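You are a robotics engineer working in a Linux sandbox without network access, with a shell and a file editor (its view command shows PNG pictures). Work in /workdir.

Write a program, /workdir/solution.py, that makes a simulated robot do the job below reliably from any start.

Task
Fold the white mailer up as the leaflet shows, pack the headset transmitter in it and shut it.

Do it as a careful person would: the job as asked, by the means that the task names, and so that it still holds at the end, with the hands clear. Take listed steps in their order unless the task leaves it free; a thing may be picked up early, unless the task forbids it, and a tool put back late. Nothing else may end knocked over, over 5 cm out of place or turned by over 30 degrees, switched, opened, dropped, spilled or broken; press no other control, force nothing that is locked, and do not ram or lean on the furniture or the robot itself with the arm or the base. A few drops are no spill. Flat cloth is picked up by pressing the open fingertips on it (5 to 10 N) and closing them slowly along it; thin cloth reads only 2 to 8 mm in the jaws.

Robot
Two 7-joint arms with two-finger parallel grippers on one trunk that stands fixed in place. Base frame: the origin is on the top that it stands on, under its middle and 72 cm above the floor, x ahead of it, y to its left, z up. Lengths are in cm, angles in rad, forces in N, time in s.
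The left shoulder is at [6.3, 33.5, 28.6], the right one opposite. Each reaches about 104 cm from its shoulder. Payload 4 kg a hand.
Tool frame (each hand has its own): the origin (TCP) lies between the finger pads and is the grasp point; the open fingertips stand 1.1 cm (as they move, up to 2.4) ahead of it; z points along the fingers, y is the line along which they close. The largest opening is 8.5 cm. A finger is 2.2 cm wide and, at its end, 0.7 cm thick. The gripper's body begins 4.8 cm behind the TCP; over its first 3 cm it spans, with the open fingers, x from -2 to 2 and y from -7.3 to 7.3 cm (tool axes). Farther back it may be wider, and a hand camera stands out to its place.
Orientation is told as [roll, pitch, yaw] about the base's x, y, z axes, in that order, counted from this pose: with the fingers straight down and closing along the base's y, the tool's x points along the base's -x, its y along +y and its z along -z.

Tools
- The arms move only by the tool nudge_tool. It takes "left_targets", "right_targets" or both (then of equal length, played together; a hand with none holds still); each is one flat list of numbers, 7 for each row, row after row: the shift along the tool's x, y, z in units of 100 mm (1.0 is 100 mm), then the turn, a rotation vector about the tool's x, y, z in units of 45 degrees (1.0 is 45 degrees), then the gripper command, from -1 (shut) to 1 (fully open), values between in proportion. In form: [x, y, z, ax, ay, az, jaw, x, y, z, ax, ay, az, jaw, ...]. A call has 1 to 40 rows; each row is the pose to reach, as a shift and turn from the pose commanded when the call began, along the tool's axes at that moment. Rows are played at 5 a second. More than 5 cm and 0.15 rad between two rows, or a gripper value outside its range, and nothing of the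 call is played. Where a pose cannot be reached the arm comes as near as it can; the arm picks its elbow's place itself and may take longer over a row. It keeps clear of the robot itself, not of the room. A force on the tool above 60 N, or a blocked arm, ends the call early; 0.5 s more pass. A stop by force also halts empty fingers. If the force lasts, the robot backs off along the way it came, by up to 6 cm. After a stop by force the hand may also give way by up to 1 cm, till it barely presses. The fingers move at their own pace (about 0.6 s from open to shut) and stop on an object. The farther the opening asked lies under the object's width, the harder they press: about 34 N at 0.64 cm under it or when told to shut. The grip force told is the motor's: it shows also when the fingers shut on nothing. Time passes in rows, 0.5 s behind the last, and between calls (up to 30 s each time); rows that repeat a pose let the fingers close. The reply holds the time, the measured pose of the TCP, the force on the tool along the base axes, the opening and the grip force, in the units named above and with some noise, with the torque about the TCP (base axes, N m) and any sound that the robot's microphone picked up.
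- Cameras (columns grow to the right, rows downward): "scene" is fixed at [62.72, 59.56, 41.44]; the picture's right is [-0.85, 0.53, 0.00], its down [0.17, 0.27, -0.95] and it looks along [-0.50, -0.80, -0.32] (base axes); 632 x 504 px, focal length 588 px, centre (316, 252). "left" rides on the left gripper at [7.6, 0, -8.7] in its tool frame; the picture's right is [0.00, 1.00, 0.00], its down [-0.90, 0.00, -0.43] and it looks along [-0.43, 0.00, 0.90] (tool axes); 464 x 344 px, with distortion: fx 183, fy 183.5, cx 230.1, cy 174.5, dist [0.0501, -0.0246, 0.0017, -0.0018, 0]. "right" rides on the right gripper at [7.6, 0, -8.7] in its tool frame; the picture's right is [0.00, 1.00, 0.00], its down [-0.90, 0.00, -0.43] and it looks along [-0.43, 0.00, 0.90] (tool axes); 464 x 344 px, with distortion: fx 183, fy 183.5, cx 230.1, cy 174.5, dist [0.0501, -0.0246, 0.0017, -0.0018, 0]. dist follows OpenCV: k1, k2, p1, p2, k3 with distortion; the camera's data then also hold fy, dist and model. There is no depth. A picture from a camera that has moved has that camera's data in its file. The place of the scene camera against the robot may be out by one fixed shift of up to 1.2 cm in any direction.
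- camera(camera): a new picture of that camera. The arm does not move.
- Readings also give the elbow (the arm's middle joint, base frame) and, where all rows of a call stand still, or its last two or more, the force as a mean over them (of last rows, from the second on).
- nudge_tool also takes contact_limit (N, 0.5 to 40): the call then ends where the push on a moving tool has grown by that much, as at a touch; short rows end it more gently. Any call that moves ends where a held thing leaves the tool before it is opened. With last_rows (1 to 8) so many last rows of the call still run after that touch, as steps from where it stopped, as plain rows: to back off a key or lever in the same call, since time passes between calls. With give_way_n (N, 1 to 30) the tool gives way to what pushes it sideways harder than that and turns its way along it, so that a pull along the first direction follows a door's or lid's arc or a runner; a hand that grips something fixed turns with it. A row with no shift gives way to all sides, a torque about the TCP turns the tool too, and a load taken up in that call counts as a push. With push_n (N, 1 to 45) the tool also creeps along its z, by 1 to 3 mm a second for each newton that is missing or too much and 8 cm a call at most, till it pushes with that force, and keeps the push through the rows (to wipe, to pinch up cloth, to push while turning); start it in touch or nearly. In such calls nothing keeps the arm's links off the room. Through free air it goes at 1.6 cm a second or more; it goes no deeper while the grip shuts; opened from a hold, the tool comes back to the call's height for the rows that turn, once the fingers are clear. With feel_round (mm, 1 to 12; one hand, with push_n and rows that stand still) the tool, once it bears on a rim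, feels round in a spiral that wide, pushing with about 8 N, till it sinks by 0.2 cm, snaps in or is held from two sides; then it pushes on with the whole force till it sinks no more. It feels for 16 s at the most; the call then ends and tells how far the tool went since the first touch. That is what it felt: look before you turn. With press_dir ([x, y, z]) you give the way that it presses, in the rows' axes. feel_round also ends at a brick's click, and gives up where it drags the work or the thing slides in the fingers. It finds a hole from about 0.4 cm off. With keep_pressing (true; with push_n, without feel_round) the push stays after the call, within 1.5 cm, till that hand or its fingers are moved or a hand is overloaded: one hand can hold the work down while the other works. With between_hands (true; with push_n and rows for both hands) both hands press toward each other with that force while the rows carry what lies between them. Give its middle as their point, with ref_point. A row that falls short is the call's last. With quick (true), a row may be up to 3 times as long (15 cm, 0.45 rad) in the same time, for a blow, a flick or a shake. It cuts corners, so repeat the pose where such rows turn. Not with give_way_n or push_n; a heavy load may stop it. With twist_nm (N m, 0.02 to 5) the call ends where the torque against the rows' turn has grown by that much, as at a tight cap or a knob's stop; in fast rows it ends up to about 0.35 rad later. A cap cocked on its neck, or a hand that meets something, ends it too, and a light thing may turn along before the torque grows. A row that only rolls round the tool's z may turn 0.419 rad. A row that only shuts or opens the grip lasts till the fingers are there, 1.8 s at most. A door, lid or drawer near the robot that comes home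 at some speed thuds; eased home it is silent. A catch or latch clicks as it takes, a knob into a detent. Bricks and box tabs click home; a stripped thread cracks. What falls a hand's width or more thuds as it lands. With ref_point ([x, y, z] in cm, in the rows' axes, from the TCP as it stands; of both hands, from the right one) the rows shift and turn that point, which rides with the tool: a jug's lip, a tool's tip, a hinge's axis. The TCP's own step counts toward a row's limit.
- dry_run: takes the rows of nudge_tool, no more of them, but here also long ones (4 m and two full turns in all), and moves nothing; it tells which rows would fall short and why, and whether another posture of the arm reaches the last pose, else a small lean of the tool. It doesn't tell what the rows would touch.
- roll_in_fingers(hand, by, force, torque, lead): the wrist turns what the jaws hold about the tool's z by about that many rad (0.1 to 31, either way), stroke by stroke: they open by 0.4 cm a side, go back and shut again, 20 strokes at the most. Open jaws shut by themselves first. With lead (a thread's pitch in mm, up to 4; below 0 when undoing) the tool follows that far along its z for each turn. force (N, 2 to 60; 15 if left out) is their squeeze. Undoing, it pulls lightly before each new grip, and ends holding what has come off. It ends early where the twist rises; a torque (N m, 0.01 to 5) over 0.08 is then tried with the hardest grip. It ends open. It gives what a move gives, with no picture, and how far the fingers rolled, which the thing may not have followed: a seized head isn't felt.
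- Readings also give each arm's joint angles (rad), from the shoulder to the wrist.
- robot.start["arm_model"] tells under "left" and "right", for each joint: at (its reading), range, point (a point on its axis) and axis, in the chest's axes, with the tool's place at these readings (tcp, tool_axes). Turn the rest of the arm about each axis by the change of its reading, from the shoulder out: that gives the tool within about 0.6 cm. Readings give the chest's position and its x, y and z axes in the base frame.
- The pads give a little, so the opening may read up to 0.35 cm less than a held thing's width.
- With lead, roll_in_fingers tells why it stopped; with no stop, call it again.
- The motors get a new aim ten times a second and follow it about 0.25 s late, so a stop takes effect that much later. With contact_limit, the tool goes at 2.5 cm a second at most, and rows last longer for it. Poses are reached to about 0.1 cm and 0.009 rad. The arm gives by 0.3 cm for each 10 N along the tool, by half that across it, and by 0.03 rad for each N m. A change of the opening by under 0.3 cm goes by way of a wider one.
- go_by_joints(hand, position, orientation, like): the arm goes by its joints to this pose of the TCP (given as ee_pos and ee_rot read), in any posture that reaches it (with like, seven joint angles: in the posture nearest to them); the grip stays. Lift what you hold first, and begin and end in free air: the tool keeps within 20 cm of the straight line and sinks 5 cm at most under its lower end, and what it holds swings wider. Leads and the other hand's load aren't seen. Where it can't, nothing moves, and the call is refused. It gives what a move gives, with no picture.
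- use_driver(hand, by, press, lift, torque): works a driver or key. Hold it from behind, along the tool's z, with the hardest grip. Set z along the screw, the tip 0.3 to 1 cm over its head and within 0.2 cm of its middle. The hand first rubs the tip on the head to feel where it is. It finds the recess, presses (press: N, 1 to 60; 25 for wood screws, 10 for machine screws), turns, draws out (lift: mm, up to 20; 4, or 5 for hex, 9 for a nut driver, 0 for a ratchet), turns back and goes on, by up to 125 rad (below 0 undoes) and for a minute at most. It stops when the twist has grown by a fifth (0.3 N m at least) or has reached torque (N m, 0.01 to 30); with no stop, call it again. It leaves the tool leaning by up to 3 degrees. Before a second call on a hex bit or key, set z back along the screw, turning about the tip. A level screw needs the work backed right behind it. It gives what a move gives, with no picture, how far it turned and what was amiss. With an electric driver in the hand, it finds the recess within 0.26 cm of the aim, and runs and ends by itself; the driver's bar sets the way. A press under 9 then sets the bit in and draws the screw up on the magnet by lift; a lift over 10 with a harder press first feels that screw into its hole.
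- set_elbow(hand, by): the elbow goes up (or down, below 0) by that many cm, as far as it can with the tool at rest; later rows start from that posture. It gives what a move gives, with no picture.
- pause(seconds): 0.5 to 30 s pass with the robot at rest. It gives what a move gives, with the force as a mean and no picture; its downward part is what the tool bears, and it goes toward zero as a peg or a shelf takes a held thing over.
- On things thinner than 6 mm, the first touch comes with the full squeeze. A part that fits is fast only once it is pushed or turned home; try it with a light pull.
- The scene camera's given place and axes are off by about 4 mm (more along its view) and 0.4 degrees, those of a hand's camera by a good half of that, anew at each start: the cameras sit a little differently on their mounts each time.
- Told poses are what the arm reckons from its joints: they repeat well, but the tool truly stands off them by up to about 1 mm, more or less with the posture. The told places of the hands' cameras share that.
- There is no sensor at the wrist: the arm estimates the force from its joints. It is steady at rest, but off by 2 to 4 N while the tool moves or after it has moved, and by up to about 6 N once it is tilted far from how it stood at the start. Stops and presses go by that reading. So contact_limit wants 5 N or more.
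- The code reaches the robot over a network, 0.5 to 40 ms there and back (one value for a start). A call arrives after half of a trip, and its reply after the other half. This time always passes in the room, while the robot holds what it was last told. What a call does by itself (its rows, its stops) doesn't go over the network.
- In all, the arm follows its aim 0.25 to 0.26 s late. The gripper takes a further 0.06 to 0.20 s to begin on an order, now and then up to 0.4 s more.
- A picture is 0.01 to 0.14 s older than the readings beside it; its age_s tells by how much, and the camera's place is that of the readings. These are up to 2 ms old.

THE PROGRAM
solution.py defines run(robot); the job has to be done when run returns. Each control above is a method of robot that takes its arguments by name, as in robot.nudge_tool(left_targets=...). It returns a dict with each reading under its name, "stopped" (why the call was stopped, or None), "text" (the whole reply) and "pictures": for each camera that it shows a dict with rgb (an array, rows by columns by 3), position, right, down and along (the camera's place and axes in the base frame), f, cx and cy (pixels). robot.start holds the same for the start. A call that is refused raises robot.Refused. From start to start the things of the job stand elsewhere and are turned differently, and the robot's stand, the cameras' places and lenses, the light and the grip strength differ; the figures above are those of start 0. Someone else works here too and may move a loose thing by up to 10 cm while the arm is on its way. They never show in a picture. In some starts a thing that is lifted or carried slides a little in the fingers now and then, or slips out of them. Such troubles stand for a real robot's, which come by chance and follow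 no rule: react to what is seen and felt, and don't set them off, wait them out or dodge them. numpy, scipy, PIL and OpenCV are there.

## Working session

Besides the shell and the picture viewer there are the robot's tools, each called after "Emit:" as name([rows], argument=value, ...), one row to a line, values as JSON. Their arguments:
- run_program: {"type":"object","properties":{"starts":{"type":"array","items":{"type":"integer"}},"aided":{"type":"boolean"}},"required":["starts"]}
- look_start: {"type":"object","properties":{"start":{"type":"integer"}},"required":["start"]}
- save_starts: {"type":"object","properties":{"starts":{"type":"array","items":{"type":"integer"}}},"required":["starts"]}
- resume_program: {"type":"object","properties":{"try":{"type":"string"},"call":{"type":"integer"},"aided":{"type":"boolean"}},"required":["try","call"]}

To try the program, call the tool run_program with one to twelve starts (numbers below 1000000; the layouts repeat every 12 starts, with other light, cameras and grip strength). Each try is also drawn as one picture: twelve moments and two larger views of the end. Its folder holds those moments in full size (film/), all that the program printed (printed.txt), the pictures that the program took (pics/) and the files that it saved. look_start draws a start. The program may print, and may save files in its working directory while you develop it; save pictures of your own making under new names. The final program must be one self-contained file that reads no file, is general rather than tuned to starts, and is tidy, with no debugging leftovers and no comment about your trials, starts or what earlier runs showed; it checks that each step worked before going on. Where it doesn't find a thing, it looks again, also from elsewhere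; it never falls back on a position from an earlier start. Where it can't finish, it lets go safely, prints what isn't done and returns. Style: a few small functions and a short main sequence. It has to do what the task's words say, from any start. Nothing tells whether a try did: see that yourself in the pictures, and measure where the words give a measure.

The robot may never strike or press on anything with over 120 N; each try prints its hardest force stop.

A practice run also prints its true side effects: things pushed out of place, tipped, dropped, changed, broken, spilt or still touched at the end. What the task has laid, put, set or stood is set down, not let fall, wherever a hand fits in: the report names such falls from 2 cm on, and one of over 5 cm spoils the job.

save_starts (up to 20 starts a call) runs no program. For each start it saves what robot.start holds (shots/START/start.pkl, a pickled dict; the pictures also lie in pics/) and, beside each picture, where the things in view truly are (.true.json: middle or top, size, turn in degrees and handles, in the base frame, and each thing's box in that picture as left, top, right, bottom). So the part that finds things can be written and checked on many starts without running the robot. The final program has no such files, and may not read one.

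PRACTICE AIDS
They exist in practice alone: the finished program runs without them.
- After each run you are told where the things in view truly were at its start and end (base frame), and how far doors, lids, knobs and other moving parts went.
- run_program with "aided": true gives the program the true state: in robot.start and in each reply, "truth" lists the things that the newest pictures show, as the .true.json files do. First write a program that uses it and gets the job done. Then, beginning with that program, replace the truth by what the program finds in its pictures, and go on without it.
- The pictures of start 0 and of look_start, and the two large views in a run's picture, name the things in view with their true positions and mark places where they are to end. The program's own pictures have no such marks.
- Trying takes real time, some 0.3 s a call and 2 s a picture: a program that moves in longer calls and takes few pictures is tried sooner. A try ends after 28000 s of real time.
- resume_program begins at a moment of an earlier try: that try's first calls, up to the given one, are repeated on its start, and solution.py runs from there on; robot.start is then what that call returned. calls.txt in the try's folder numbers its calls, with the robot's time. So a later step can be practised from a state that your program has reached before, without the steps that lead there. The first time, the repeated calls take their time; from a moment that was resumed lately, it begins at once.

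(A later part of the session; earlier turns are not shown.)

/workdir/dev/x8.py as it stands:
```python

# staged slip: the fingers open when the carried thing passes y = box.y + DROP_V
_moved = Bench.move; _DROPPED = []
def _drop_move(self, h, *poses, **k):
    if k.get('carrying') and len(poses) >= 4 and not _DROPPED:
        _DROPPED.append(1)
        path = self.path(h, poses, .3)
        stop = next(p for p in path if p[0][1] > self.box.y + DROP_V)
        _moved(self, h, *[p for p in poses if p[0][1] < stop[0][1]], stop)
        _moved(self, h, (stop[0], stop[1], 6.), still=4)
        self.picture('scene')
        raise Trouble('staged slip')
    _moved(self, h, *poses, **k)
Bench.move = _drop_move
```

```bash
cd /workdir && sed -n 330,860p dev/main.py
```

```text
    """Look at the blank from two opposite sides: its size tells the camera's height, the difference its sideways error."""
    shots = [(find_mailer(a, BLANK, camera), a.picture()) for camera in (0, 180)]

    def views(rise):
        return [match(dict(shot, position=shot['position'] + [0, 0, rise]), white, FLAPS, box, (.5, .5, 1)) for box, shot in shots]
    rise = max(np.linspace(-.8, .8, 17), key=lambda rise: sum(quality for _, quality in views(rise)))
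    first, second = (box(0, 0, 0) for box, _ in views(rise))
    expect(np.linalg.norm(first - second) < 1.6, 'the blank was moved')
    a.camera_shift = a.camera_shift + a.pose('right')[1].T @ ((first - second) / 2 + [0, 0, rise])


# ---------------------------------------------------------------- folding the walls

def slide_to_edge(a, shape, camera, slack=1.25, yaw=0.):
    """Slide the card till its flaps overhang the table and its lid lies clear of the mast.

    It lags behind the pressed fingertips, the more the longer the stroke; it turns only while it slides, and a flat lid trails.
    """
    flat, lid_up = shape is BLANK, shape is not BLANK and camera == 0
    for _ in range(12):
        box = find_mailer(a, shape, camera)
        miss, spin = np.array([a.edge - 2.5 - box.x, 12.5 - box.y, 0]), yaw - box.yaw
        if max(abs(miss[0]) + abs(spin) / 3, .75 * abs(miss[1])) < slack:
            return box
        way = miss / max(1, np.linalg.norm(miss) / 7.5)
        if np.linalg.norm(way) < abs(spin) / 4:
            way[1] = np.copysign(min(abs(spin) / 4, 6), way[1])
        gain = min(1.1 + .2 * flat + .1 * np.linalg.norm(way), 1.75)
        spin = np.clip(spin - way[1] * .6 * flat, -22, 22) * gain * 1.2
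        start = box(1, 0, -.05) if lid_up else np.maximum(box(0, 0, -.05) - way / 2, (15.5, -8.5, -1))
        end = box(0, 0, 0) + gain * way + turn('z', spin) @ (start - box(0, 0, 0))

        def hand(k, up=0.):
            R = Frame(0, 0, box.yaw + spin * (k - .25 * flat)).tool(camera, 10 * lid_up)
            return resting(start + (end - start) * k + [0, 0, up], R, 8.5)
        a.move('right', hand(0, 8), hand(0, 2))
        a.move('right', hand(0), step=1., still=1)
        a.move('right', *map(hand, np.linspace(.1, 1, 10)))
        a.move('right', hand(1, 2), hand(1, 8))
        a.box = Frame(box.x + way[0], box.y + way[1], box.yaw + spin / 3)
    raise Trouble('the card would not slide to the edge')


def lay_out(a):
    slide_to_edge(a, BLANK, 0, .75, -1.)
    true_up_camera(a)


def crease_back(a):
    """Hold the back wall down and swing the base up, which leaves the back wall raised enough to get behind it."""
    box = slide_to_edge(a, FLAPS, 180)
    press(a, 'right', box(-9.2, 0, CARD), box.tool(180, -38), 8.5, .9)

    def finger(u, z):
        return tip_pose(box(u, 5, z), box.tool(0, 40), x=-1.1)

    def lift(angle):
        return finger(*10.5 * polar(angle) + behind(angle * 1.28, 3.9) - [5.25, 0])
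    a.move('left', finger(14, 10), finger(12, 2), finger(11, -2), finger(9, -2))
    a.move('left', *map(lift, (-4, *range(0, 106, 7))), step=1.2)
    a.call('pause', seconds=4)
    a.move('left', *map(lift, (90, 75, 60, 45, 32)), finger(14, 10), step=2.)
    park_left(a)
    a.move('right', resting(box(-9, 0, 3), box.tool(180, -38), 8.5), resting(box(-8, -1, 9), box.tool(180, -20), 8.5))
    press(a, 'right', box(-2.5, -2, CARD), box.tool(180, -5), 8.5, .6)
    a.shift('right', (0, 0, 5))
    box = find_mailer(a, FLAPS, 180)
    expect(shows(a.picture(), WINGS, box, .35) < .5, 'the back wall still lies flat')


def overfold(a, h, poses):
    """Push a wall down till its ears bear on the side flaps, and keep it there while the crease sets."""
    a.move(h, *poses, step=1.)
    expect(a.lag(h) > .45, 'the wall was not felt')
    a.call('pause', seconds=8)


def raise_front(a):
    box = slide_to_edge(a, FLAPS, 180)
    press(a, 'right', box(-2.5, -2, CARD), box.tool(180, -5), 8.5, .9)

    def finger(u, z, lean=40):
        return tip_pose(box(u, 5.5, z), box.tool(0, lean), x=-1.1)

    def push(angle):
        return finger(*behind(angle, 3.9) + [5.25, 0], 40 - max(angle, 0) / 14)
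    a.move('left', finger(14, 10), finger(13, 3), finger(11, -2), push(-32))
    overfold(a, 'left', map(push, (-15, *range(0, 131, 13), *range(135, 166, 5))))
    a.move('left', *map(push, (135, 110, 85, 60)), finger(12, 9), step=1.5)
    park_left(a)
    a.shift('right', (0, 0, 5))


def raise_back(a):
    box = slide_to_edge(a, FLAPS, 180)
    press(a, 'left', box(-1, 16.4, CARD), box.tool(0, 20, 20), 0., 1.1)

    def push(angle, r, lean):
        out, z = behind(angle, r)
        return tip_pose(box(-5.25 - out, 4.5, z), box.tool(180, -lean), x=-1.1)
    a.move('right', push(100, 27, 0), push(65, 25, 10), push(45, 23.5, 15), push(42, 18, 20))
    a.move('right', push(52, 18, 22), push(64, 18, 26), push(74, 13, 34), push(84, 9, 40), push(88, 3.9, 40), step=1.5)
    overfold(a, 'right', (push(angle, 3.9, 58 - angle * .21) for angle in (100, 110, 120, *range(130, 166, 5))))
    a.move('right', push(135, 3.9, 28), push(110, 3.9, 35), push(80, 3.9, 40), push(72, 9, 40), step=1.5)
    a.move('right', push(68, 15, 30), push(72, 28, 10), tip_pose(box(8, -3, 27), box.tool(180)))
    a.shift('left', (0, 0, 8))
    park_left(a)


def fold_ear(a, side, end):
    """Sweep a fingertip round the ear's crease; end is 1 for the front wall's ear and -1 for the back wall's."""
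    box, h = a.box, HAND[side]

    def finger(u, v, z, angle=0):
        leans = (8, 10) if end > 0 else [np.interp(angle, (0, 60, 130), way) for way in ((39, 35, 22), (39, 28, 10))]
        return tip_pose(box(u, side * v, z), box.tool(0, leans[0], side * leans[1]))

    def push(angle):
        out, inward = np.interp(angle, (50, 100), (4.2, 3.3)) * polar(angle) + 1.15 * polar(angle - 90)
        return finger(end * (5.35 - inward), 8 + out, 1.9 if end > 0 else np.interp(angle, (60, 130), (1.7, 1.2)), angle)
    if end > 0:
        a.move(h, finger(9.5, 12, 10), finger(9.5, 12, 2))
    else:
        a.move(h, finger(0, 18, 12), finger(-3, 18, 9), finger(-9.6, 17, 2), finger(-9.8, 13.4, 1.7), finger(-9.3, 12.3, 1.7))
    a.move(h, *map(push, (*range(0, 121, 20), 135, 145, 154, 162)), step=1.2)
    expect(a.lag(h) < .6, 'an ear is stuck')
    a.call('pause', seconds=4)
    a.move(h, *map(push, (140, 110, 80, 50)), step=1.5)
    a.move(h, finger(end * 2, 13.5, 3), finger(0, 13.5, 9))


def square_wall(a, side, end):
    """Wipe a folded ear down and inward, which stands its wall up square."""
    def finger(u, z):
        return tip_pose(a.box(end * u, side * 7.85, z), a.box.tool(0, 15 - 10 * end))
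    a.move(HAND[side], finger(3.3, 8), finger(3.5, 5.8))
    a.move(HAND[side], finger(3.4, 4.85), finger(2.4, 4.55), step=.4, still=1)
    a.move(HAND[side], finger(2.4, 8))


def inner_finger(a, side, u, v, z, lean, outward=0., gap=0.):
    """Pose of the hand at a side flap, told by the place of the fingertip that is nearer to the box's middle."""
    return tip_pose(a.box(u, side * v, z), a.box.tool(0, lean, side * outward), gap, x=1.1, y=side * gap / 2)


def lift_flap(a, side):
    """Stand a side flap up by its overhanging edge; let go, it stays half raised."""
    def lift(angle):
        v, z = behind(angle, 4.)
        return 5.4, 9.5 + v, z - 2.9, 45
    for way, step in (([(9.5, 13.4, 5, 45), (8, 13.4, -3.6, 45), lift(-10)], 3.),
                      ([*map(lift, (0, 15, 30, 45, 60)), (5.4, 10.6, 3.5, 45), (5.4, 10.1, 5.5, 45)], 1.),
                      ([(5.6, 15, 5, 45), (5, 20, 4, 35, 20)], 2.)):
        a.move(HAND[side], *(inner_finger(a, side, *place) for place in way), step=step)
        expect(a.lag(HAND[side]) < .6, 'the side flap is stuck')


def roll_flap(a, side):
    """Push a half raised flap up and over the ears, follow it down the inside with one finger and pinch it."""
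    h = HAND[side]

    def finger(v, z, lean, gap=0., outward=0.):
        return inner_finger(a, side, 2.2, v, z, lean, outward, gap)

    def push(angle):
        v, z = behind(angle, 9.2)
        return finger(9 + v, z, 30 - angle / 8, 0., min(35, 65 - .6 * angle))
    a.move(h, finger(19, 3, 28, 0., 35))
    a.move(h, *map(push, range(30, 91, 15)), finger(7.45, 9, 15, 0., 5), finger(6.6, 8.4, 15), step=1.)
    for v, z, lean, gap in ((5.5, 7.6, 15, 3.5), (4.5, 5.5, 10, 4.4), (4.45, 3.9, 8, 4.1), (5., 2.4, 6, 3.5), (5.7, 1.75, 6, 2.8),
                            (6.4, 1.8, 6, 2.1), (7.1, 1.95, 6, 1.35), (7.95, 2.1, 6, 0.), (7.95, 2.3, 6, 0.)):
        expect(a.lag(h) < .7, 'the side flap is stuck')
        a.move(h, finger(v, z, lean, gap), step=.8, still=1)
    for _ in range(5):
        if a.gap(h) > 1.15:
            a.move(h, finger(7.95, 2.6, 6), finger(7.95, 2.3, 6), step=.15, still=3)
    expect(.75 < a.gap(h) < 1.2, 'the side flap did not roll right over')


def seat_tabs(a, side):
    """Rub the inner wall down with an eased pinch till its tabs click into the slots."""
    box, h, clicks = a.box, HAND[side], a.clicks
    a.shift(h, (0, 0, -.4))
    for gap in (.85, .7, .95):
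        a.shift(h, (0, 0, 0), gap=gap, still=3)
        a.shift(h, (0, 0, -1.25), step=.2)
        if a.clicks > clicks:
            break
        a.shift(h, (0, 0, 1.25), step=.4)
    a.shift(h, (0, 0, 0), gap=2.6, still=2)
    a.move(h, tip_pose(box(2, side * 7.95, 7), box.tool(0, 6), 2.6))


def flatten_rim(a, side):
    """Press the top of a side wall level, again farther out if the fingertip slides off it."""
    h = HAND[side]

    def finger(z):
        return resting(a.box(1, side * v, z), a.box.tool(0, 6))
    for v in (7.85, 8.15):
        a.move(h, finger(6.6), still=2)
        a.move(h, finger(RIM - 1.1), step=.3, still=2)
        bore = a.lag(h) > .75
        a.move(h, finger(9))
        if bore:
            return


def grip_wall(a, box, lean):
    """Take the finished right side wall between the right hand's fingers."""
    pinch(a, 'right', *(tip_pose(box(2.2, -7.95, z), box.tool(0, lean), 4.) for z in (8, 2.6)), thick=.95)


def fold_side(a, side):
    """Fold in both ears of a side and roll its flap over them; the right side (-1) comes first."""
    shape = np.r_[half(FLAPS if side < 0 else BOX, -side), FRONT if side in a.raised else half(FLAPS, side)]
    box, clicks = slide_to_edge(a, shape, 0), a.clicks
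    if side < 0:
        a.move('right', tip_pose(box(2, -16, 14), box.tool(0, 25, -20)))
        press(a, 'left', box(0, 3, CARD), box.tool(0, 21, 40), 0., 1.3)
    else:
        grip_wall(a, box, 6)
    if side not in a.raised:
        for work, end in itertools.product((fold_ear, square_wall) if side < 0 else (fold_ear,), (-1, 1)):
            work(a, side, end)
        a.raised.add(side)
    lift_flap(a, side)
    roll_flap(a, side)
    seat_tabs(a, side)
    flatten_rim(a, side)
    expect(a.clicks > clicks, 'the tabs did not click home')
    a.shift('left', (2, 4, 9))
    park_left(a)
    let_go(a, 'right')


# ---------------------------------------------------------------- the lid

def place_box(a):
    """Stand the box where both hands reach its lid."""
    goal = Frame(min(a.edge - 3.5, 24), 5, 0)
    for _ in range(4):
        box = find_mailer(a, BOX)
        if box.away(goal) < 1 and abs(box.yaw) < 4:
            return box
        grip_wall(a, box, 10)
        a.move('right', *(tip_pose(goal(2.2, -7.95, z), goal.tool(0, 10)) for z in (2.7, 2.6)), step=1.5)
        let_go(a, 'right')
        a.box = goal
    raise Trouble('the box could not be moved into place')


def fold_wing(a, side):
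    """One hand holds the lid by its upper edge while the other sweeps a wing round its crease."""
    box, h, other = place_box(a), HAND[side], HAND[-side]

    def lid(z):
        return tip_pose(box(-5.25, -side * (1.5 + .36 * (z - 14.3)), z), box.tool(90 * side, 0, -20 * side), 4.)

    def finger(u, v, z=11.5):
        return tip_pose(box(u, side * v, z), box.tool(0, 30, 20 * side))

    def push(angle):
        out, inward = np.interp(angle, (50, 100), (3.4, 3.)) * polar(angle) + 1.15 * polar(angle - 90)
        return finger(inward - 5.25, 7.1 + out)
    ahead = tip_pose(box(4, -side * 9, 22), box.tool(45 * side, 0, -15 * side), 4.)
    a.move(h, finger(2, 16, 15))
    pinch(a, other, ahead, lid(22), lid(14.3), thick=CARD)
    a.shift(other, (0, 0, -.3))
    a.move(h, finger(-8.5, 14.5), finger(-8.5, 10.5))
    a.move(h, *map(push, (*range(0, 121, 20), 135, 145, 154)), step=1.2)
    expect(a.lag(h) < .6, 'a wing is stuck')
    a.call('pause', seconds=4)
    a.move(h, *map(push, (140, 110, 80, 55)), finger(2, 15, 13), step=1.5)
    let_go(a, other, 8.)
    a.move(other, ahead)
    park_left(a)


def hold_rim(a, box):
    """Press the right hand's two fingertips on the outer edge of the side wall, clear of the lid's way."""
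    *way, rim = (tip_pose(box(*p), box.tool(-90, 0, -18), 6.) for p in
                 ((4, -11, 17), (0, -9.5, 11), (0, -8.8, 6.4), (0, -8.8, RIM - 1)))
    a.move('right', *way)
    a.move('right', rim, step=.5, still=1)
    expect(.4 < a.lag('right') < 1.2, 'the fingers did not come to bear on the rim')


def crease_tuck(a):
    """Pinch the tuck flap and bend it forward, and the lid back out of the way of the packing."""
    box = place_box(a)
    hold_rim(a, box)

    def tuck(lid, angle, r=1.6, gap=0.):
        u, z = on_tuck(lid, angle, r)
        return tip_pose(box(u, 3 + .18 * (r - 1.6), z), box.tool(-90, lid + angle, 10), gap)
    ahead = tip_pose(box(4, 10, 23), box.tool(-45, 0, 10), 4.)
    pinch(a, 'left', ahead, tuck(0, 0, 6.5, 4.), tuck(0, 0, gap=4.), thick=CARD)
    a.move('left', *(tuck(-50 * k, 110 * k) for k in np.arange(1, 9) / 8), step=1.)
    expect(a.gap('left') > .15, 'the tuck flap slipped out')
    a.call('pause', seconds=3)
    a.move('left', tuck(-40, 90), tuck(-28, 63), step=1.5)
    let_go(a, 'left')
    park_left(a)
    a.shift('right', (0, 0, 8))


def close_lid(a, box):
    """Bring the lid down with the rear finger while the front one steers the tuck flap in behind the front wall."""
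    def on_lid(lid, s):
        return LID_HINGE + s * polar(90 - lid) + CARD / 2 * polar(180 - lid)

    def hand(rear, lean, gap):
        return tip_pose(box(rear[0], 2, rear[1]), box.tool(-90, lean, 15), gap, x=-1.1, y=gap / 2)

    def straddle(lid, front):
        along, off = np.array([polar(90 - lid), polar(180 - lid)]) @ (front - on_lid(lid, 0))
        rear = on_lid(lid, along - np.sqrt(5.3 ** 2 - off ** 2))
        return hand(rear, np.degrees(np.arctan2(rear[1] - front[1], front[0] - rear[0])), 5.3)

    def steer(lid, tuck, r=3.3):
        return straddle(lid, on_tuck(lid, tuck, r) + CARD / 2 * polar(180 - lid - tuck))
    a.move('left', tip_pose(box(6, 10, 24), box.tool(-45, 15, 10), 8.), hand((-3, 23), 12, 8.),
           hand((-10.8, 22), 12, 8.), hand((-10.8, 13.4), 10, 8.))
    a.move('left', *(hand(on_lid(lid, s), lean, 8.) for lid, s, lean in
                     ((-15, 8.6, 10), (0, 8.3, 10), (20, 7.5, 8), (40, 7, 0), (50, 7, -5), (57, 7, -8))), step=1.)
    a.move('left', *(hand(on_lid(57, 7), -8, gap) for gap in np.linspace(7.55, 5.3, 6)), still=1)
    a.move('left', steer(57, 62), steer(57, 76), steer(57, 90), steer(57, 108), steer(64, 108), steer(70, 106, 2.8), step=.5)
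    for lid, front in ((75, (4.8, 5.9)), (82, (5.2, 5.8)), (88, (5.3, 5.7)), (95, (5.3, 5.4))):
        expect(a.lag('left') < .6, 'the lid is stuck')
        a.move('left', straddle(lid, front), step=.4)
    a.call('pause', seconds=6)
    a.shift('left', (0, 0, 1.5), step=.5)
    a.shift('left', (0, 0, 8))


def shut(a):
    box = place_box(a)
    hold_rim(a, box)
    close_lid(a, box)
    park_left(a)
    a.shift('right', (0, 0, 10))
    a.travel('right', tip_pose(box(-3, 0, 14), box.tool(180), 8.5))
    expect(shows(a.picture(), FRONT, box, 1.) > .6, 'the lid did not stay down')


# ---------------------------------------------------------------- the transmitter

def clearance(a, p, R):
    """Room that the right hand has to the wall, the table, the leaflet, its own stand, the mast and its shoulder."""
    c, shoulder = p + BALLS[:, :3] @ R.T, SHOULDER['right']
    stand = np.linalg.norm(c[:, :2] - shoulder[:2], axis=1) - np.where(c[:, 2] > 20, 7, 5)
    room = np.min([c[:, 1] - a.wall, c[:, 2], c[:, 0] + 12, stand, np.linalg.norm(c[:, :2], axis=1) - 7.5], 0) - BALLS[:, 3]
    return min(room.min(), 1.7 * (np.linalg.norm(c[-1] - shoulder) - 24.6))


def grasp_pose(thing, lean, tilt, up=0., gap=3.5):
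    """Pose of the hand with its fingers on the transmitter's long sides, or that much higher."""
    R = thing.tool(0, lean, tilt)
    z = .45 + 1.1 * abs(R[2, 0]) + 3.1 * abs(R[2, 1])
    return (*tip_pose(thing(-.5 * np.tan(np.radians(lean)), 0, z + up), R, 4.8)[:2], gap)


def beside(box):
    """A free place where the transmitter can be gripped upright."""
    return Frame(box.x - 2, box.y - 17.5, 0)


def best_grasp(a, thing):
    """The most upright grasp that leaves the hand room all the way to the box's side, as (heading, lean, tilt)."""
    def rate(spin, lean, tilt):
        end = beside(a.box)
        places = np.linspace((thing.x, thing.y, (thing.yaw + spin + 180) % 360 - 180), (end.x, end.y, end.yaw), 4)
        way = [grasp_pose(Frame(*place), lean, tilt)[:2] for place in places]
        twist = max(abs(posture('right', *pose)[6]) for pose in way)
        room = min(clearance(a, *pose) for pose in way) - 9 * (twist > 2.6)
        awkward = abs((spin + 90) % 180 - 90) / 30 + abs(tilt) / 12 + lean / 25 + twist / 20
        return min(room, 2.5) + 4 * min(room - 1, 0) - awkward, room, (spin, lean, tilt)
    spins = [way + skew for way in (0, 180) for skew in range(-30, 31, 10)]
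    _, room, grasp = max(itertools.starmap(rate, itertools.product(spins, range(0, 46, 5), (-12, -6, 0, 6, 12))))
    expect(room > 0, 'there is no room to grip the transmitter')
    return grasp


def see_transmitter(a, guess, spans, least):
    """Where a new picture shows the transmitter, or None; at the table's edge part of it is lost against the floor."""
    thing, quality = match(a.picture(), black, TRANSMITTER, guess, spans)
    return thing if quality > least * (.72 if -1 < a.edge - thing.x < 5 else 1) else None


def find_transmitter(a):
    """Look over the table from one place after another."""
    for x, y, z, heading, lean in ((24, -19, 17, 10, 18), (18, -13, 24, 25, 35), (26, -8, 26, -20, 25)):
        view = Frame(x, y, heading)
        a.travel('right', tip_pose(view(0, 0, z), view.tool(0, lean), 8.5))
        thing = see_transmitter(a, Frame(a.edge - 22, y - 5, 0), (21, 22, 90), .68)
        if thing:
            return thing
    raise Trouble('the transmitter was not found')


def pick_up(a, thing):
    """Come down on the transmitter, looking at it again on the way, and grip it; gives the grasp's lean and tilt."""
    def hand(up):
        return grasp_pose(Frame(thing.x, thing.y, thing.yaw + spin), lean, tilt, up, 7.5)
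    for _ in range(3):
        spin, lean, tilt = best_grasp(a, thing)
        p, R, gap = hand(11)
        a.travel('right', (p + [1, 2, 0], R, gap))
        seen = see_transmitter(a, thing, (11, 11, 90), .6)
        expect(seen, 'the transmitter is no longer there')
        twist = (seen.yaw - thing.yaw + 90) % 180 - 90
        moved, thing = seen.away(thing), Frame(seen.x, seen.y, thing.yaw + twist)
        if moved < 1.5 and abs(twist) < 6:
            break
    a.move('right', hand(5), hand(2.5), still=1)
    seen = see_transmitter(a, thing, (4, 4, 20), .35)
    expect(seen and seen.away(thing) < 1.4, 'the transmitter was moved')
    a.move('right', hand(0), step=.7)
    expect(a.lag('right') < .4, 'the fingers came down on something')
    a.shift('right', (0, 0, 0), gap=3.5, still=4)
    expect(4.3 < a.gap('right') < 5.9, 'the fingers missed the transmitter')
    return lean, tilt


def set_down(a, at, lean, tilt, floor, gap):
    """Lower the transmitter till it rests, which is sooner if it has slid in the fingers, and let it go."""
    for up in (1.4, .9, .4, -.1):
        a.move('right', grasp_pose(at, lean, tilt, floor + up), step=1.5, still=1, carrying=True)
        if a.pose('right')[0][2] > a.aim['right'][0][2] + .3:
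            break
    a.shift('right', (0, 0, 0), gap=gap, still=3)
    a.shift('right', (0, 0, 5))


def packed(a, box):
    """Whether something much darker than the rim covers the middle of the box."""
    picture = a.picture()
    middle, rim = (sample(picture, picture['rgb'][..., 2], np.array([[box(u, v, z) for u in np.arange(-2.5, 3, .5)] for v in span]))
                   for span, z in ((np.arange(-5, 5.5, .5), 2.5), ((-7.95, 7.95), RIM)))
    return np.percentile(middle, 25) < .53 * np.median(rim)


def pack(a):
    """Lay the transmitter lengthwise in the box; it is first moved into the open if it cannot be gripped upright."""
    box = place_box(a)
    if packed(a, box):
        return
    lean, tilt = pick_up(a, find_transmitter(a))
    if lean > 10 or tilt:
        spot = beside(box)
        a.shift('right', (0, 0, 2.2), carrying=True)
        set_down(a, spot, lean, tilt, 0, 7.5)
        lean, tilt = pick_up(a, spot)
        expect(lean <= 10 and not tilt, 'the transmitter cannot be gripped upright')

    def over(u, v):
        return Frame(*box(u, v, 0)[:2], box.yaw + 90)
    a.shift('right', (0, 0, 2.2), carrying=True)
    a.move('right', *(grasp_pose(over(u, v), lean, 0, up) for u, v, up in
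                      ((-1, -16, 2.2), (-1, -14.5, 7.8), (2, -10, 7.8), (2, 0, 7.8), (.4, 0, 5))), carrying=True)
    set_down(a, over(.15, 0), lean, 0, CARD + .3, 5.4)
    a.move('right', grasp_pose(over(3, 0), lean, 0, 9, 5.4), grasp_pose(over(4, 0), lean, 0, 15, 5.4))
    expect(packed(a, find_mailer(a, BOX)), 'the transmitter is not in the box')


# ---------------------------------------------------------------- the job

STEPS = (('find the table', survey),
         ('lay out the blank', lay_out),
         ('crease the back wall', crease_back),
         ('raise the front wall', raise_front),
         ('raise the back wall', raise_back),
         ('fold the right side', fold_side, -1),
         ('fold the left side', fold_side, 1),
         ('fold the left wing', fold_wing, 1),
         ('fold the right wing', fold_wing, -1),
         ('crease the tuck flap', crease_tuck),
         ('pack the transmitter', pack),
         ('shut the lid', shut))


def back_off(a):
    """Set down what is carried, let go and bring both hands up out of the work."""
    for h in ('left', 'right'):
        try:
            if a.aim[h][2] == 3.5 and a.gap(h) > 4.2:
                p, R, gap = a.aim[h]
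                a.call('nudge_tool', contact_limit=6, **{h + '_targets': [
                    float(v) for z in np.linspace(0, p[2] - 3, 12) for v in (*R.T @ [0, 0, -z / 10], 0, 0, 0, gap / 4.25 - 1)]})
                a.aim[h] = (*a.pose(h), gap)
            let_go(a, h)
            a.shift(h, (0, 0, max(0, 26 - a.aim[h][0][2])))
            if h == 'left':
                park_left(a)
        except (Trouble, a.robot.Refused) as trouble:
            print(f'The {h} hand could not back off: {trouble}')


def attempt(a, what, step, *args):
    for _ in range(5):
        try:
            step(a, *args)
            return True
        except (Trouble, a.robot.Refused) as trouble:
            print(f'Could not {what}: {trouble}')
            back_off(a)
    return False


def run(robot):
    a = Bench(robot)
    for k, step in enumerate(STEPS):
        if not attempt(a, *step):
            print('Not done: ' + ', '.join(what for what, *_ in STEPS[k:]) + '.')
            return
    print('The mailer is folded, packed and shut.')
```

```bash
cd /workdir && cp dev/main.py dev/bak/main_040.py && cp dev/main.py solution.py && python3 -c "import ast;ast.parse(open('solution.py').read())" && python3 dev/fake.py 31.5 | tail -5 && python3 dev/fake.py 26.7 | tail -5; cat dev/mk8.sh; cat dev/lg.sh
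```

```text
(11, 'close_lid:657', 'left') [29.9  1.4 21.4  2.2 45.9]
(11, 'close_lid:660', 'left') [27.1  0.3 20.2  2.2 45.9]
(11, 'close_lid:662', 'left') [27.2  0.4 20.3  2.3 45.9]
(11, 'close_lid:663', 'left') [28.7  0.4 20.9  2.3 45.9]
(11, 'shut:672', 'right') [31.9 25.2 13.4 -0.1 29. ]
(11, 'close_lid:657', 'left') [29.4  1.4 20.6  2.2 45.9]
(11, 'close_lid:660', 'left') [26.6  0.3 19.4  2.2 45.9]
(11, 'close_lid:662', 'left') [26.7  0.4 19.5  2.3 45.9]
(11, 'close_lid:663', 'left') [28.2  0.4 20.2  2.3 45.9]
(11, 'shut:672', 'right') [31.5 25.7 12.6 -0.1 29. ]
#!/bin/bash
# usage: mk8.sh RUN DROP_V [STOP]
cd /workdir; dev/mk2.sh ${3:-12} $1 10; cat dev/x8.py >> solution.py; echo "DROP_V = $2" >> solution.py
#!/bin/bash
f=$(ls -d /workdir/runs/* | tail -1)/log.txt
grep -E "see TRANS|PACKED|PRINT|T=|!" $f | sed -E 's/lag\[[^]]*\]//; s/q4=[0-9.]+//; s/E \[[^]]*\]//; s/(LBE|LFE|RBE|RFE|BW|LLW|RLW|TF|FW|lid|LWT|RWT|LIW|RIW|LOW|ROW)=[-0-9]+ ?//g' | cut -c1-130 | tail -${1:-40}
```

Emit:
run_program(starts=[96,97,98,99,100,101,102,103,104,105,106,107])

```text
start 96: the program ran to its end; ended at 536 s after 268 calls; force stops 0; side effects: none; picture: runs/041_start96/film.png
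truly, at the start (base frame, cm): white mailer middle [21.2, -1.5, 0.2], turned 98.0 degrees; headset transmitter middle [23.2, -35.9, 1.2], turned 133.0 degrees; white mailer inside top [20.9, -1.5, 0.3], turned 98.0 degrees; white mailer front wall middle [28.9, -0.4, 0.2], turned to 0.0 degrees (shut 90.0, open 0.0); white mailer left front ear middle [30.3, -10.6, 0.2], turned to -0.0 degrees (shut 90.0, open 0.0); white mailer right front ear middle [27.4, 9.8, 0.2], turned to -0.0 degrees (shut 90.0, open 0.0); white mailer left outer wall middle [22.8, -12.3, 0.2], turned to -0.0 degrees (shut 90.0, open 0.0); white mailer left wall top middle [23.2, -15.1, 0.2], turned to 0.0 degrees (shut 90.0, open 0.0); white mailer right outer wall middle [19.7, 9.3, 0.2], turned to -0.0 degrees (shut 90.0, open 0.0); white mailer left inner wall middle [23.6, -17.9, 0.2], turned to 0.0 degrees (shut 90.0, open 0.0); white mailer right wall top middle [19.3, 12.2, 0.2], turned to 0.0 degrees (shut 90.0, open 0.0); white mailer back wall middle [13.5, -2.6, 0.2], turned to -0.0 degrees (shut 90.0, open 0.0); white mailer left back ear middle [15.1, -12.7, 0.2], turned to 0.0 degrees (shut 90.0, open 0.0); white mailer right inner wall middle [18.9, 15.0, 0.2], turned to 0.0 degrees (shut 90.0, open 0.0); white mailer right back ear middle [12.2, 7.6, 0.2], turned to 0.0 degrees (shut 90.0, open 0.0); white mailer lid middle [6.0, -3.6, 0.2], turned to -0.0 degrees (shut 90.0, open 0.0)
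truly, at the end (base frame, cm): white mailer middle [24.2, 5.2, 0.2], turned 91.0 degrees; headset transmitter middle [24.5, 5.1, 1.5], turned -89.0 degrees; white mailer inside top [23.8, 5.2, 0.3], turned 91.0 degrees; white mailer lid middle [24.2, 5.2, 5.0], turned to 91.1 degrees (shut 90.0, open 0.0); white mailer back wall middle [19.1, 5.1, 2.7], turned to 91.5 degrees (shut 90.0, open 0.0); white mailer right wall top middle [24.1, 13.2, 5.2], turned to 91.5 degrees (shut 90.0, open 0.0); white mailer left wall top middle [24.4, -2.8, 5.3], turned to 90.2 degrees (shut 90.0, open 0.0); white mailer right lid wing middle [24.1, 12.4, 3.2], turned to 88.7 degrees (shut 90.0, open 0.0); white mailer left lid wing middle [24.3, -2.1, 3.2], turned to 88.8 degrees (shut 90.0, open 0.0); white mailer right inner wall middle [24.1, 12.8, 2.7], turned to 87.7 degrees (shut 90.0, open 0.0); white mailer left inner wall middle [24.4, -2.5, 2.8], turned to 89.0 degrees (shut 90.0, open 0.0); white mailer tuck flap middle [29.2, 5.3, 2.6], turned to 88.4 degrees (shut 90.0, open 0.0); white mailer left back ear middle [21.4, -2.9, 2.5], turned to 89.7 degrees (shut 90.0, open 0.0); white mailer front wall middle [29.5, 5.3, 2.7], turned to 88.9 degrees (shut 90.0, open 0.0); white mailer right outer wall middle [24.1, 13.5, 2.7], turned to 89.4 degrees (shut 90.0, open 0.0); white mailer left outer wall middle [24.4, -3.2, 2.7], turned to 89.5 degrees (shut 90.0, open 0.0)
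truly, parts that move: white mailer front wall turns from 90 (shut) to 0 (open) degrees: 0 at the start, 0 to 152.3 on the way, 88.9 at the end; white mailer left front ear turns from 90 (shut) to 0 (open) degrees: -0 at the start, -50.6 to 165.6 on the way, 89.7 at the end; white mailer right front ear turns from 90 (shut) to 0 (open) degrees: -0 at the start, -50.6 to 171.6 on the way, 89.4 at the end; white mailer left outer wall turns from 90 (shut) to 0 (open) degrees: -0 at the start, -0 to 90.6 on the way, 89.5 at the end; white mailer left wall top turns from 90 (shut) to 0 (open) degrees: 0 at the start, 0 to 99 on the way, 90.2 at the end; white mailer right outer wall turns from 90 (shut) to 0 (open) degrees: -0 at the start, -0.1 to 90.7 on the way, 89.4 at the end; white mailer left inner wall turns from 90 (shut) to 0 (open) degrees: 0 at the start, 0 to 109.4 on the way, 89 at the end; white mailer right wall top turns from 90 (shut) to 0 (open) degrees: 0 at the start, -0.7 to 98.8 on the way, 91.5 at the end
The mailer is folded, packed and shut.

start 97: the program ran to its end; ended at 520 s after 259 calls; force stops 0; side effects: none; picture: runs/041_start97/film.png
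truly, at the start (base frame, cm): white mailer middle [17.0, 0.8, 0.2], turned 96.0 degrees; headset transmitter middle [17.5, -33.5, 1.2], turned -142.0 degrees; white mailer inside top [16.6, 0.7, 0.3], turned 96.0 degrees; white mailer left inner wall middle [18.8, -15.7, 0.2], turned to 0.0 degrees (shut 90.0, open 0.0); white mailer left wall top middle [18.5, -12.9, 0.2], turned to 0.0 degrees (shut 90.0, open 0.0); white mailer left front ear middle [25.7, -8.6, 0.2], turned to -0.0 degrees (shut 90.0, open 0.0); white mailer left outer wall middle [18.2, -10.0, 0.2], turned to -0.0 degrees (shut 90.0, open 0.0); white mailer front wall middle [24.7, 1.7, 0.2], turned to 0.0 degrees (shut 90.0, open 0.0); white mailer left back ear middle [10.5, -10.3, 0.2], turned to 0.0 degrees (shut 90.0, open 0.0)
truly, at the end (base frame, cm): white mailer middle [24.4, 5.2, 0.2], turned 91.0 degrees; white mailer lid middle [24.3, 5.2, 5.0], turned to 91.1 degrees (shut 90.0, open 0.0); white mailer back wall middle [19.2, 5.2, 2.7], turned to 91.5 degrees (shut 90.0, open 0.0); white mailer right wall top middle [24.2, 13.3, 5.2], turned to 92.6 degrees (shut 90.0, open 0.0); white mailer left wall top middle [24.5, -2.8, 5.3], turned to 90.0 degrees (shut 90.0, open 0.0); white mailer right lid wing middle [24.3, 12.5, 3.2], turned to 88.7 degrees (shut 90.0, open 0.0); white mailer left lid wing middle [24.5, -2.0, 3.2], turned to 89.2 degrees (shut 90.0, open 0.0); white mailer right inner wall middle [24.3, 12.9, 2.7], turned to 86.6 degrees (shut 90.0, open 0.0); white mailer left inner wall middle [24.5, -2.4, 2.8], turned to 89.2 degrees (shut 90.0, open 0.0); white mailer front wall middle [29.7, 5.3, 2.7], turned to 88.9 degrees (shut 90.0, open 0.0); white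 mailer right outer wall middle [24.2, 13.6, 2.7], turned to 89.5 degrees (shut 90.0, open 0.0); white mailer left outer wall middle [24.5, -3.1, 2.7], turned to 89.5 degrees (shut 90.0, open 0.0)
truly, parts that move: white mailer left inner wall turns from 90 (shut) to 0 (open) degrees: 0 at the start, 0 to 109.6 on the way, 89.2 at the end; white mailer left wall top turns from 90 (shut) to 0 (open) degrees: 0 at the start, 0 to 99.2 on the way, 90 at the end; white mailer left front ear turns from 90 (shut) to 0 (open) degrees: -0 at the start, -51.1 to 166 on the way, 89.7 at the end; white mailer left outer wall turns from 90 (shut) to 0 (open) degrees: -0 at the start, -0 to 90.6 on the way, 89.5 at the end; white mailer front wall turns from 90 (shut) to 0 (open) degrees: 0 at the start, 0 to 152.4 on the way, 88.9 at the end; white mailer left back ear turns from 90 (shut) to 0 (open) degrees: 0 at the start, -46.6 to 159.7 on the way, 89.5 at the end; white mailer right front ear turns from 90 (shut) to 0 (open) degrees: -0 at the start, -51.1 to 171.2 on the way, 89.4 at the end; white mailer right inner wall turns from 90 (shut) to 0 (open) degrees: 0 at the start, 0 to 109.8 on the way, 86.6 at the end
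The mailer is folded, packed and shut.

start 98: the program ran to its end; ended at 544 s after 273 calls; force stops 0; side effects: none; picture: runs/041_start98/film.png
truly, at the start (base frame, cm): white mailer middle [14.5, -3.6, 0.2], turned 67.0 degrees; headset transmitter middle [17.6, -33.8, 1.2], turned -89.0 degrees; white mailer inside top [14.2, -3.5, 0.3], turned 67.0 degrees; white mailer right front ear middle [25.6, 2.9, 0.2], turned to -0.0 degrees (shut 90.0, open 0.0); white mailer front wall middle [21.7, -6.6, 0.2], turned to 0.0 degrees (shut 90.0, open 0.0); white mailer right outer wall middle [18.7, 6.4, 0.2], turned to -0.0 degrees (shut 90.0, open 0.0); white mailer right wall top middle [19.8, 9.1, 0.2], turned to 0.0 degrees (shut 90.0, open 0.0); white mailer right inner wall middle [20.9, 11.7, 0.2], turned to 0.0 degrees (shut 90.0, open 0.0); white mailer left front ear middle [17.7, -16.1, 0.2], turned to -0.0 degrees (shut 90.0, open 0.0); white mailer right back ear middle [11.4, 8.8, 0.2], turned to 0.0 degrees (shut 90.0, open 0.0); white mailer left outer wall middle [10.4, -13.7, 0.2], turned to -0.0 degrees (shut 90.0, open 0.0); white mailer left inner wall middle [8.2, -19.0, 0.2], turned to 0.0 degrees (shut 90.0, open 0.0); white mailer back wall middle [7.3, -0.6, 0.2], turned to -0.0 degrees (shut 90.0, open 0.0); white mailer left wall top middle [9.2, -16.4, 0.2], turned to 0.0 degrees (shut 90.0, open 0.0); white mailer left back ear middle [3.5, -10.2, 0.2], turned to 0.0 degrees (shut 90.0, open 0.0); white mailer right lid wing middle [3.7, 10.7, 0.2], turned to 0.0 degrees (shut 90.0, open 0.0)
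truly, at the end (base frame, cm): white mailer middle [24.2, 5.1, 0.2], turned 91.0 degrees; headset transmitter middle [24.4, 5.0, 1.5], turned -89.0 degrees; white mailer inside top [23.8, 5.1, 0.3], turned 91.0 degrees; white mailer lid middle [24.2, 5.1, 5.0], turned to 91.1 degrees (shut 90.0, open 0.0); white mailer back wall middle [19.0, 5.0, 2.7], turned to 91.5 degrees (shut 90.0, open 0.0); white mailer left wall top middle [24.3, -2.9, 5.3], turned to 85.9 degrees (shut 90.0, open 0.0); white mailer right wall top middle [24.1, 13.1, 5.2], turned to 93.0 degrees (shut 90.0, open 0.0); white mailer left lid wing middle [24.3, -2.1, 3.2], turned to 90.2 degrees (shut 90.0, open 0.0); white mailer right lid wing middle [24.1, 12.3, 3.2], turned to 89.8 degrees (shut 90.0, open 0.0); white mailer left inner wall middle [24.3, -2.6, 2.8], turned to 93.3 degrees (shut 90.0, open 0.0); white mailer tuck flap middle [29.2, 5.1, 2.6], turned to 88.4 degrees (shut 90.0, open 0.0); white mailer front wall middle [29.5, 5.2, 2.7], turned to 88.9 degrees (shut 90.0, open 0.0); white mailer right inner wall middle [24.1, 12.7, 2.7], turned to 86.2 degrees (shut 90.0, open 0.0); white mailer left outer wall middle [24.3, -3.3, 2.7], turned to 89.5 degrees (shut 90.0, open 0.0); white mailer right outer wall middle [24.1, 13.4, 2.7], turned to 89.5 degrees (shut 90.0, open 0.0); white mailer left front ear middle [27.4, -2.9, 2.6], turned to 89.7 degrees (shut 90.0, open 0.0)
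truly, parts that move: white mailer right front ear turns from 90 (shut) to 0 (open) degrees: -0 at the start, -48.9 to 167.4 on the way, 89.4 at the end; white mailer front wall turns from 90 (shut) to 0 (open) degrees: 0 at the start, 0 to 151.8 on the way, 88.9 at the end; white mailer right outer wall turns from 90 (shut) to 0 (open) degrees: -0 at the start, -0.1 to 90.7 on the way, 89.5 at the end; white mailer right wall top turns from 90 (shut) to 0 (open) degrees: 0 at the start, -0.7 to 99 on the way, 93 at the end; white mailer right inner wall turns from 90 (shut) to 0 (open) degrees: 0 at the start, 0 to 110.1 on the way, 86.2 at the end; white mailer left front ear turns from 90 (shut) to 0 (open) degrees: -0 at the start, -48.9 to 162.6 on the way, 89.7 at the end; white mailer right back ear turns from 90 (shut) to 0 (open) degrees: 0 at the start, -42.8 to 164.6 on the way, 89.5 at the end; white mailer left outer wall turns from 90 (shut) to 0 (open) degrees: -0 at the start, -0.1 to 90.6 on the way, 89.5 at the end
The mailer is folded, packed and shut.

start 99: the program ran to its end; ended at 548 s after 280 calls; force stops 0; side effects: none; picture: runs/041_start99/film.png
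truly, at the start (base frame, cm): white mailer middle [16.2, -5.4, 0.2], turned 100.0 degrees; headset transmitter middle [20.7, -36.6, 1.2], turned -54.0 degrees; white mailer inside top [15.8, -5.5, 0.3], turned 100.0 degrees; white mailer front wall middle [23.8, -4.0, 0.2], turned to 0.0 degrees (shut 90.0, open 0.0); white mailer left inner wall middle [19.0, -21.8, 0.2], turned to 0.0 degrees (shut 90.0, open 0.0); white mailer right front ear middle [22.0, 6.0, 0.2], turned to -0.0 degrees (shut 90.0, open 0.0); white mailer left front ear middle [25.5, -14.2, 0.2], turned to -0.0 degrees (shut 90.0, open 0.0); white mailer left wall top middle [18.6, -19.0, 0.2], turned to 0.0 degrees (shut 90.0, open 0.0); white mailer left outer wall middle [18.1, -16.1, 0.2], turned to -0.0 degrees (shut 90.0, open 0.0); white mailer right outer wall middle [14.3, 5.3, 0.2], turned to -0.0 degrees (shut 90.0, open 0.0); white mailer right wall top middle [13.8, 8.2, 0.2], turned to 0.0 degrees (shut 90.0, open 0.0); white mailer left back ear middle [10.4, -16.8, 0.2], turned to 0.0 degrees (shut 90.0, open 0.0); white mailer right inner wall middle [13.3, 11.0, 0.2], turned to 0.0 degrees (shut 90.0, open 0.0); white mailer back wall middle [8.5, -6.7, 0.2], turned to -0.0 degrees (shut 90.0, open 0.0); white mailer right back ear middle [6.9, 3.4, 0.2], turned to 0.0 degrees (shut 90.0, open 0.0); white mailer left lid wing middle [2.4, -17.0, 0.2], turned to 0.0 degrees (shut 90.0, open 0.0)
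truly, at the end (base frame, cm): white mailer middle [24.1, 5.3, 0.2], turned 91.0 degrees; headset transmitter middle [24.2, 5.4, 1.5], turned 91.0 degrees; white mailer inside top [23.7, 5.3, 0.3], turned 91.0 degrees; white mailer lid middle [24.1, 5.3, 5.0], turned to 91.1 degrees (shut 90.0, open 0.0); white mailer back wall middle [18.9, 5.2, 2.7], turned to 91.5 degrees (shut 90.0, open 0.0); white mailer right wall top middle [24.0, 13.3, 5.2], turned to 93.1 degrees (shut 90.0, open 0.0); white mailer left wall top middle [24.2, -2.7, 5.3], turned to 87.7 degrees (shut 90.0, open 0.0); white mailer right lid wing middle [24.0, 12.5, 3.2], turned to 88.7 degrees (shut 90.0, open 0.0); white mailer left lid wing middle [24.2, -1.9, 3.2], turned to 89.9 degrees (shut 90.0, open 0.0); white mailer right inner wall middle [24.0, 12.9, 2.7], turned to 86.1 degrees (shut 90.0, open 0.0); white mailer left inner wall middle [24.2, -2.4, 2.8], turned to 91.5 degrees (shut 90.0, open 0.0); white mailer tuck flap middle [29.1, 5.4, 2.6], turned to 88.4 degrees (shut 90.0, open 0.0); white mailer front wall middle [29.4, 5.4, 2.7], turned to 88.9 degrees (shut 90.0, open 0.0); white mailer right outer wall middle [24.0, 13.6, 2.7], turned to 89.5 degrees (shut 90.0, open 0.0); white mailer left outer wall middle [24.2, -3.1, 2.7], turned to 89.4 degrees (shut 90.0, open 0.0); white mailer right front ear middle [27.0, 13.3, 2.6], turned to 89.4 degrees (shut 90.0, open 0.0)
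truly, parts that move: white mailer front wall turns from 90 (shut) to 0 (open) degrees: 0 at the start, 0 to 152.3 on the way, 88.9 at the end; white mailer left inner wall turns from 90 (shut) to 0 (open) degrees: 0 at the start, 0 to 109.8 on the way, 91.5 at the end; white mailer right front ear turns from 90 (shut) to 0 (open) degrees: -0 at the start, -50.5 to 172 on the way, 89.4 at the end; white mailer left front ear turns from 90 (shut) to 0 (open) degrees: -0 at the start, -50.5 to 163.2 on the way, 89.5 at the end; white mailer left wall top turns from 90 (shut) to 0 (open) degrees: 0 at the start, 0 to 99 on the way, 87.7 at the end; white mailer left outer wall turns from 90 (shut) to 0 (open) degrees: -0 at the start, -0 to 90.6 on the way, 89.4 at the end; white mailer right outer wall turns from 90 (shut) to 0 (open) degrees: -0 at the start, -0.1 to 90.7 on the way, 89.5 at the end; white mailer right wall top turns from 90 (shut) to 0 (open) degrees: 0 at the start, -0.6 to 99 on the way, 93.1 at the end
The mailer is folded, packed and shut.

start 100: the program ran to its end; ended at 543 s after 272 calls; force stops 0; side effects: none; picture: runs/041_start100/film.png
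truly, at the start (base frame, cm): white mailer middle [19.5, -6.4, 0.2], turned 114.0 degrees; headset transmitter middle [21.3, -31.1, 1.2], turned 177.0 degrees; white mailer inside top [19.1, -6.5, 0.3], turned 114.0 degrees; white mailer left inner wall middle [26.3, -21.5, 0.2], turned to 0.0 degrees (shut 90.0, open 0.0); white mailer left wall top middle [25.1, -18.9, 0.2], turned to 0.0 degrees (shut 90.0, open 0.0); white mailer left outer wall middle [23.9, -16.3, 0.2], turned to -0.0 degrees (shut 90.0, open 0.0); white mailer left back ear middle [16.7, -18.9, 0.2], turned to 0.0 degrees (shut 90.0, open 0.0); white mailer left front ear middle [30.7, -12.6, 0.2], turned to -0.0 degrees (shut 90.0, open 0.0); white mailer left lid wing middle [9.0, -21.0, 0.2], turned to 0.0 degrees (shut 90.0, open 0.0); white mailer back wall middle [12.3, -9.6, 0.2], turned to -0.0 degrees (shut 90.0, open 0.0); white mailer front wall middle [26.5, -3.2, 0.2], turned to 0.0 degrees (shut 90.0, open 0.0); white mailer lid middle [5.4, -12.7, 0.2], turned to -0.0 degrees (shut 90.0, open 0.0); white mailer tuck flap middle [-1.2, -15.7, 0.2], turned to -0.0 degrees (shut 90.0, open 0.0); white mailer right front ear middle [22.2, 6.1, 0.2], turned to -0.0 degrees (shut 90.0, open 0.0)
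truly, at the end (base frame, cm): white mailer lid middle [24.1, 5.1, 5.0], turned to 91.1 degrees (shut 90.0, open 0.0); white mailer back wall middle [19.0, 5.1, 2.7], turned to 91.5 degrees (shut 90.0, open 0.0); white mailer left wall top middle [24.1, -3.0, 5.3], turned to 87.6 degrees (shut 90.0, open 0.0); white mailer right wall top middle [24.1, 13.1, 5.2], turned to 93.0 degrees (shut 90.0, open 0.0); white mailer right lid wing middle [24.1, 12.3, 3.2], turned to 88.7 degrees (shut 90.0, open 0.0); white mailer left lid wing middle [24.1, -2.2, 3.2], turned to 88.7 degrees (shut 90.0, open 0.0); white mailer left inner wall middle [24.1, -2.6, 2.8], turned to 91.6 degrees (shut 90.0, open 0.0); white mailer right inner wall middle [24.1, 12.7, 2.7], turned to 86.2 degrees (shut 90.0, open 0.0); white mailer front wall middle [29.4, 5.1, 2.7], turned to 88.9 degrees (shut 90.0, open 0.0); white mailer right outer wall middle [24.1, 13.4, 2.7], turned to 89.5 degrees (shut 90.0, open 0.0); white mailer left outer wall middle [24.1, -3.3, 2.7], turned to 89.4 degrees (shut 90.0, open 0.0); white mailer left front ear middle [27.2, -3.0, 2.6], turned to 89.4 degrees (shut 90.0, open 0.0)
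truly, parts that move: white mailer left inner wall turns from 90 (shut) to 0 (open) degrees: 0 at the start, 0 to 111.3 on the way, 91.6 at the end; white mailer left wall top turns from 90 (shut) to 0 (open) degrees: 0 at the start, 0 to 99.3 on the way, 87.6 at the end; white mailer left outer wall turns from 90 (shut) to 0 (open) degrees: -0 at the start, -0 to 90.6 on the way, 89.4 at the end; white mailer left back ear turns from 90 (shut) to 0 (open) degrees: 0 at the start, -46.3 to 161.9 on the way, 89.5 at the end; white mailer left front ear turns from 90 (shut) to 0 (open) degrees: -0 at the start, -50.3 to 164.4 on the way, 89.4 at the end; white mailer left lid wing turns from 90 (shut) to 0 (open) degrees: 0 at the start, 0 to 153.6 on the way, 88.7 at the end; white mailer back wall turns from 90 (shut) to 0 (open) degrees: -0 at the start, -0 to 153 on the way, 91.5 at the end; white mailer front wall turns from 90 (shut) to 0 (open) degrees: 0 at the start, 0 to 152.2 on the way, 88.9 at the end
The mailer is folded, packed and shut.

start 101: the program ran to its end; ended at 568 s after 295 calls; force stops 0; side effects: none; picture: runs/041_start101/film.png
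truly, at the start (base frame, cm): white mailer middle [17.4, -9.5, 0.2], turned 95.0 degrees; headset transmitter middle [16.7, -32.1, 1.2], turned -180.0 degrees; white mailer inside top [17.0, -9.5, 0.3], turned 95.0 degrees; white mailer front wall middle [25.1, -8.8, 0.2], turned to 0.0 degrees (shut 90.0, open 0.0); white mailer right front ear middle [24.1, 1.4, 0.2], turned to -0.0 degrees (shut 90.0, open 0.0); white mailer left inner wall middle [19.0, -26.0, 0.2], turned to 0.0 degrees (shut 90.0, open 0.0); white mailer left front ear middle [26.0, -19.0, 0.2], turned to -0.0 degrees (shut 90.0, open 0.0); white mailer left wall top middle [18.7, -23.2, 0.2], turned to 0.0 degrees (shut 90.0, open 0.0); white mailer left outer wall middle [18.5, -20.4, 0.2], turned to -0.0 degrees (shut 90.0, open 0.0); white mailer right outer wall middle [16.4, 1.3, 0.2], turned to -0.0 degrees (shut 90.0, open 0.0); white mailer right wall top middle [16.1, 4.2, 0.2], turned to 0.0 degrees (shut 90.0, open 0.0); white mailer right inner wall middle [15.8, 7.0, 0.2], turned to 0.0 degrees (shut 90.0, open 0.0); white mailer left back ear middle [10.8, -20.4, 0.2], turned to 0.0 degrees (shut 90.0, open 0.0); white mailer back wall middle [9.6, -10.2, 0.2], turned to -0.0 degrees (shut 90.0, open 0.0); white mailer right back ear middle [8.8, 0.0, 0.2], turned to 0.0 degrees (shut 90.0, open 0.0); white mailer left lid wing middle [2.8, -20.0, 0.2], turned to 0.0 degrees (shut 90.0, open 0.0)
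truly, at the end (base frame, cm): white mailer middle [24.0, 5.2, 0.2], turned 91.0 degrees; headset transmitter middle [24.1, 5.2, 1.5], turned -89.0 degrees; white mailer inside top [23.6, 5.2, 0.3], turned 91.0 degrees; white mailer lid middle [24.0, 5.2, 5.0], turned to 91.1 degrees (shut 90.0, open 0.0); white mailer back wall middle [18.8, 5.1, 2.7], turned to 91.5 degrees (shut 90.0, open 0.0); white mailer left wall top middle [24.1, -2.8, 5.3], turned to 89.6 degrees (shut 90.0, open 0.0); white mailer right wall top middle [23.9, 13.2, 5.2], turned to 92.6 degrees (shut 90.0, open 0.0); white mailer left lid wing middle [24.1, -2.0, 3.2], turned to 88.7 degrees (shut 90.0, open 0.0); white mailer right lid wing middle [23.9, 12.4, 3.2], turned to 89.6 degrees (shut 90.0, open 0.0); white mailer left inner wall middle [24.1, -2.4, 2.8], turned to 89.6 degrees (shut 90.0, open 0.0); white mailer right inner wall middle [23.9, 12.8, 2.7], turned to 86.6 degrees (shut 90.0, open 0.0); white mailer front wall middle [29.3, 5.3, 2.7], turned to 88.9 degrees (shut 90.0, open 0.0); white mailer left outer wall middle [24.1, -3.1, 2.7], turned to 89.5 degrees (shut 90.0, open 0.0); white mailer right outer wall middle [23.9, 13.6, 2.7], turned to 89.5 degrees (shut 90.0, open 0.0); white mailer left front ear middle [27.1, -2.7, 2.6], turned to 89.9 degrees (shut 90.0, open 0.0); white mailer right front ear middle [26.9, 13.3, 2.6], turned to 89.4 degrees (shut 90.0, open 0.0)
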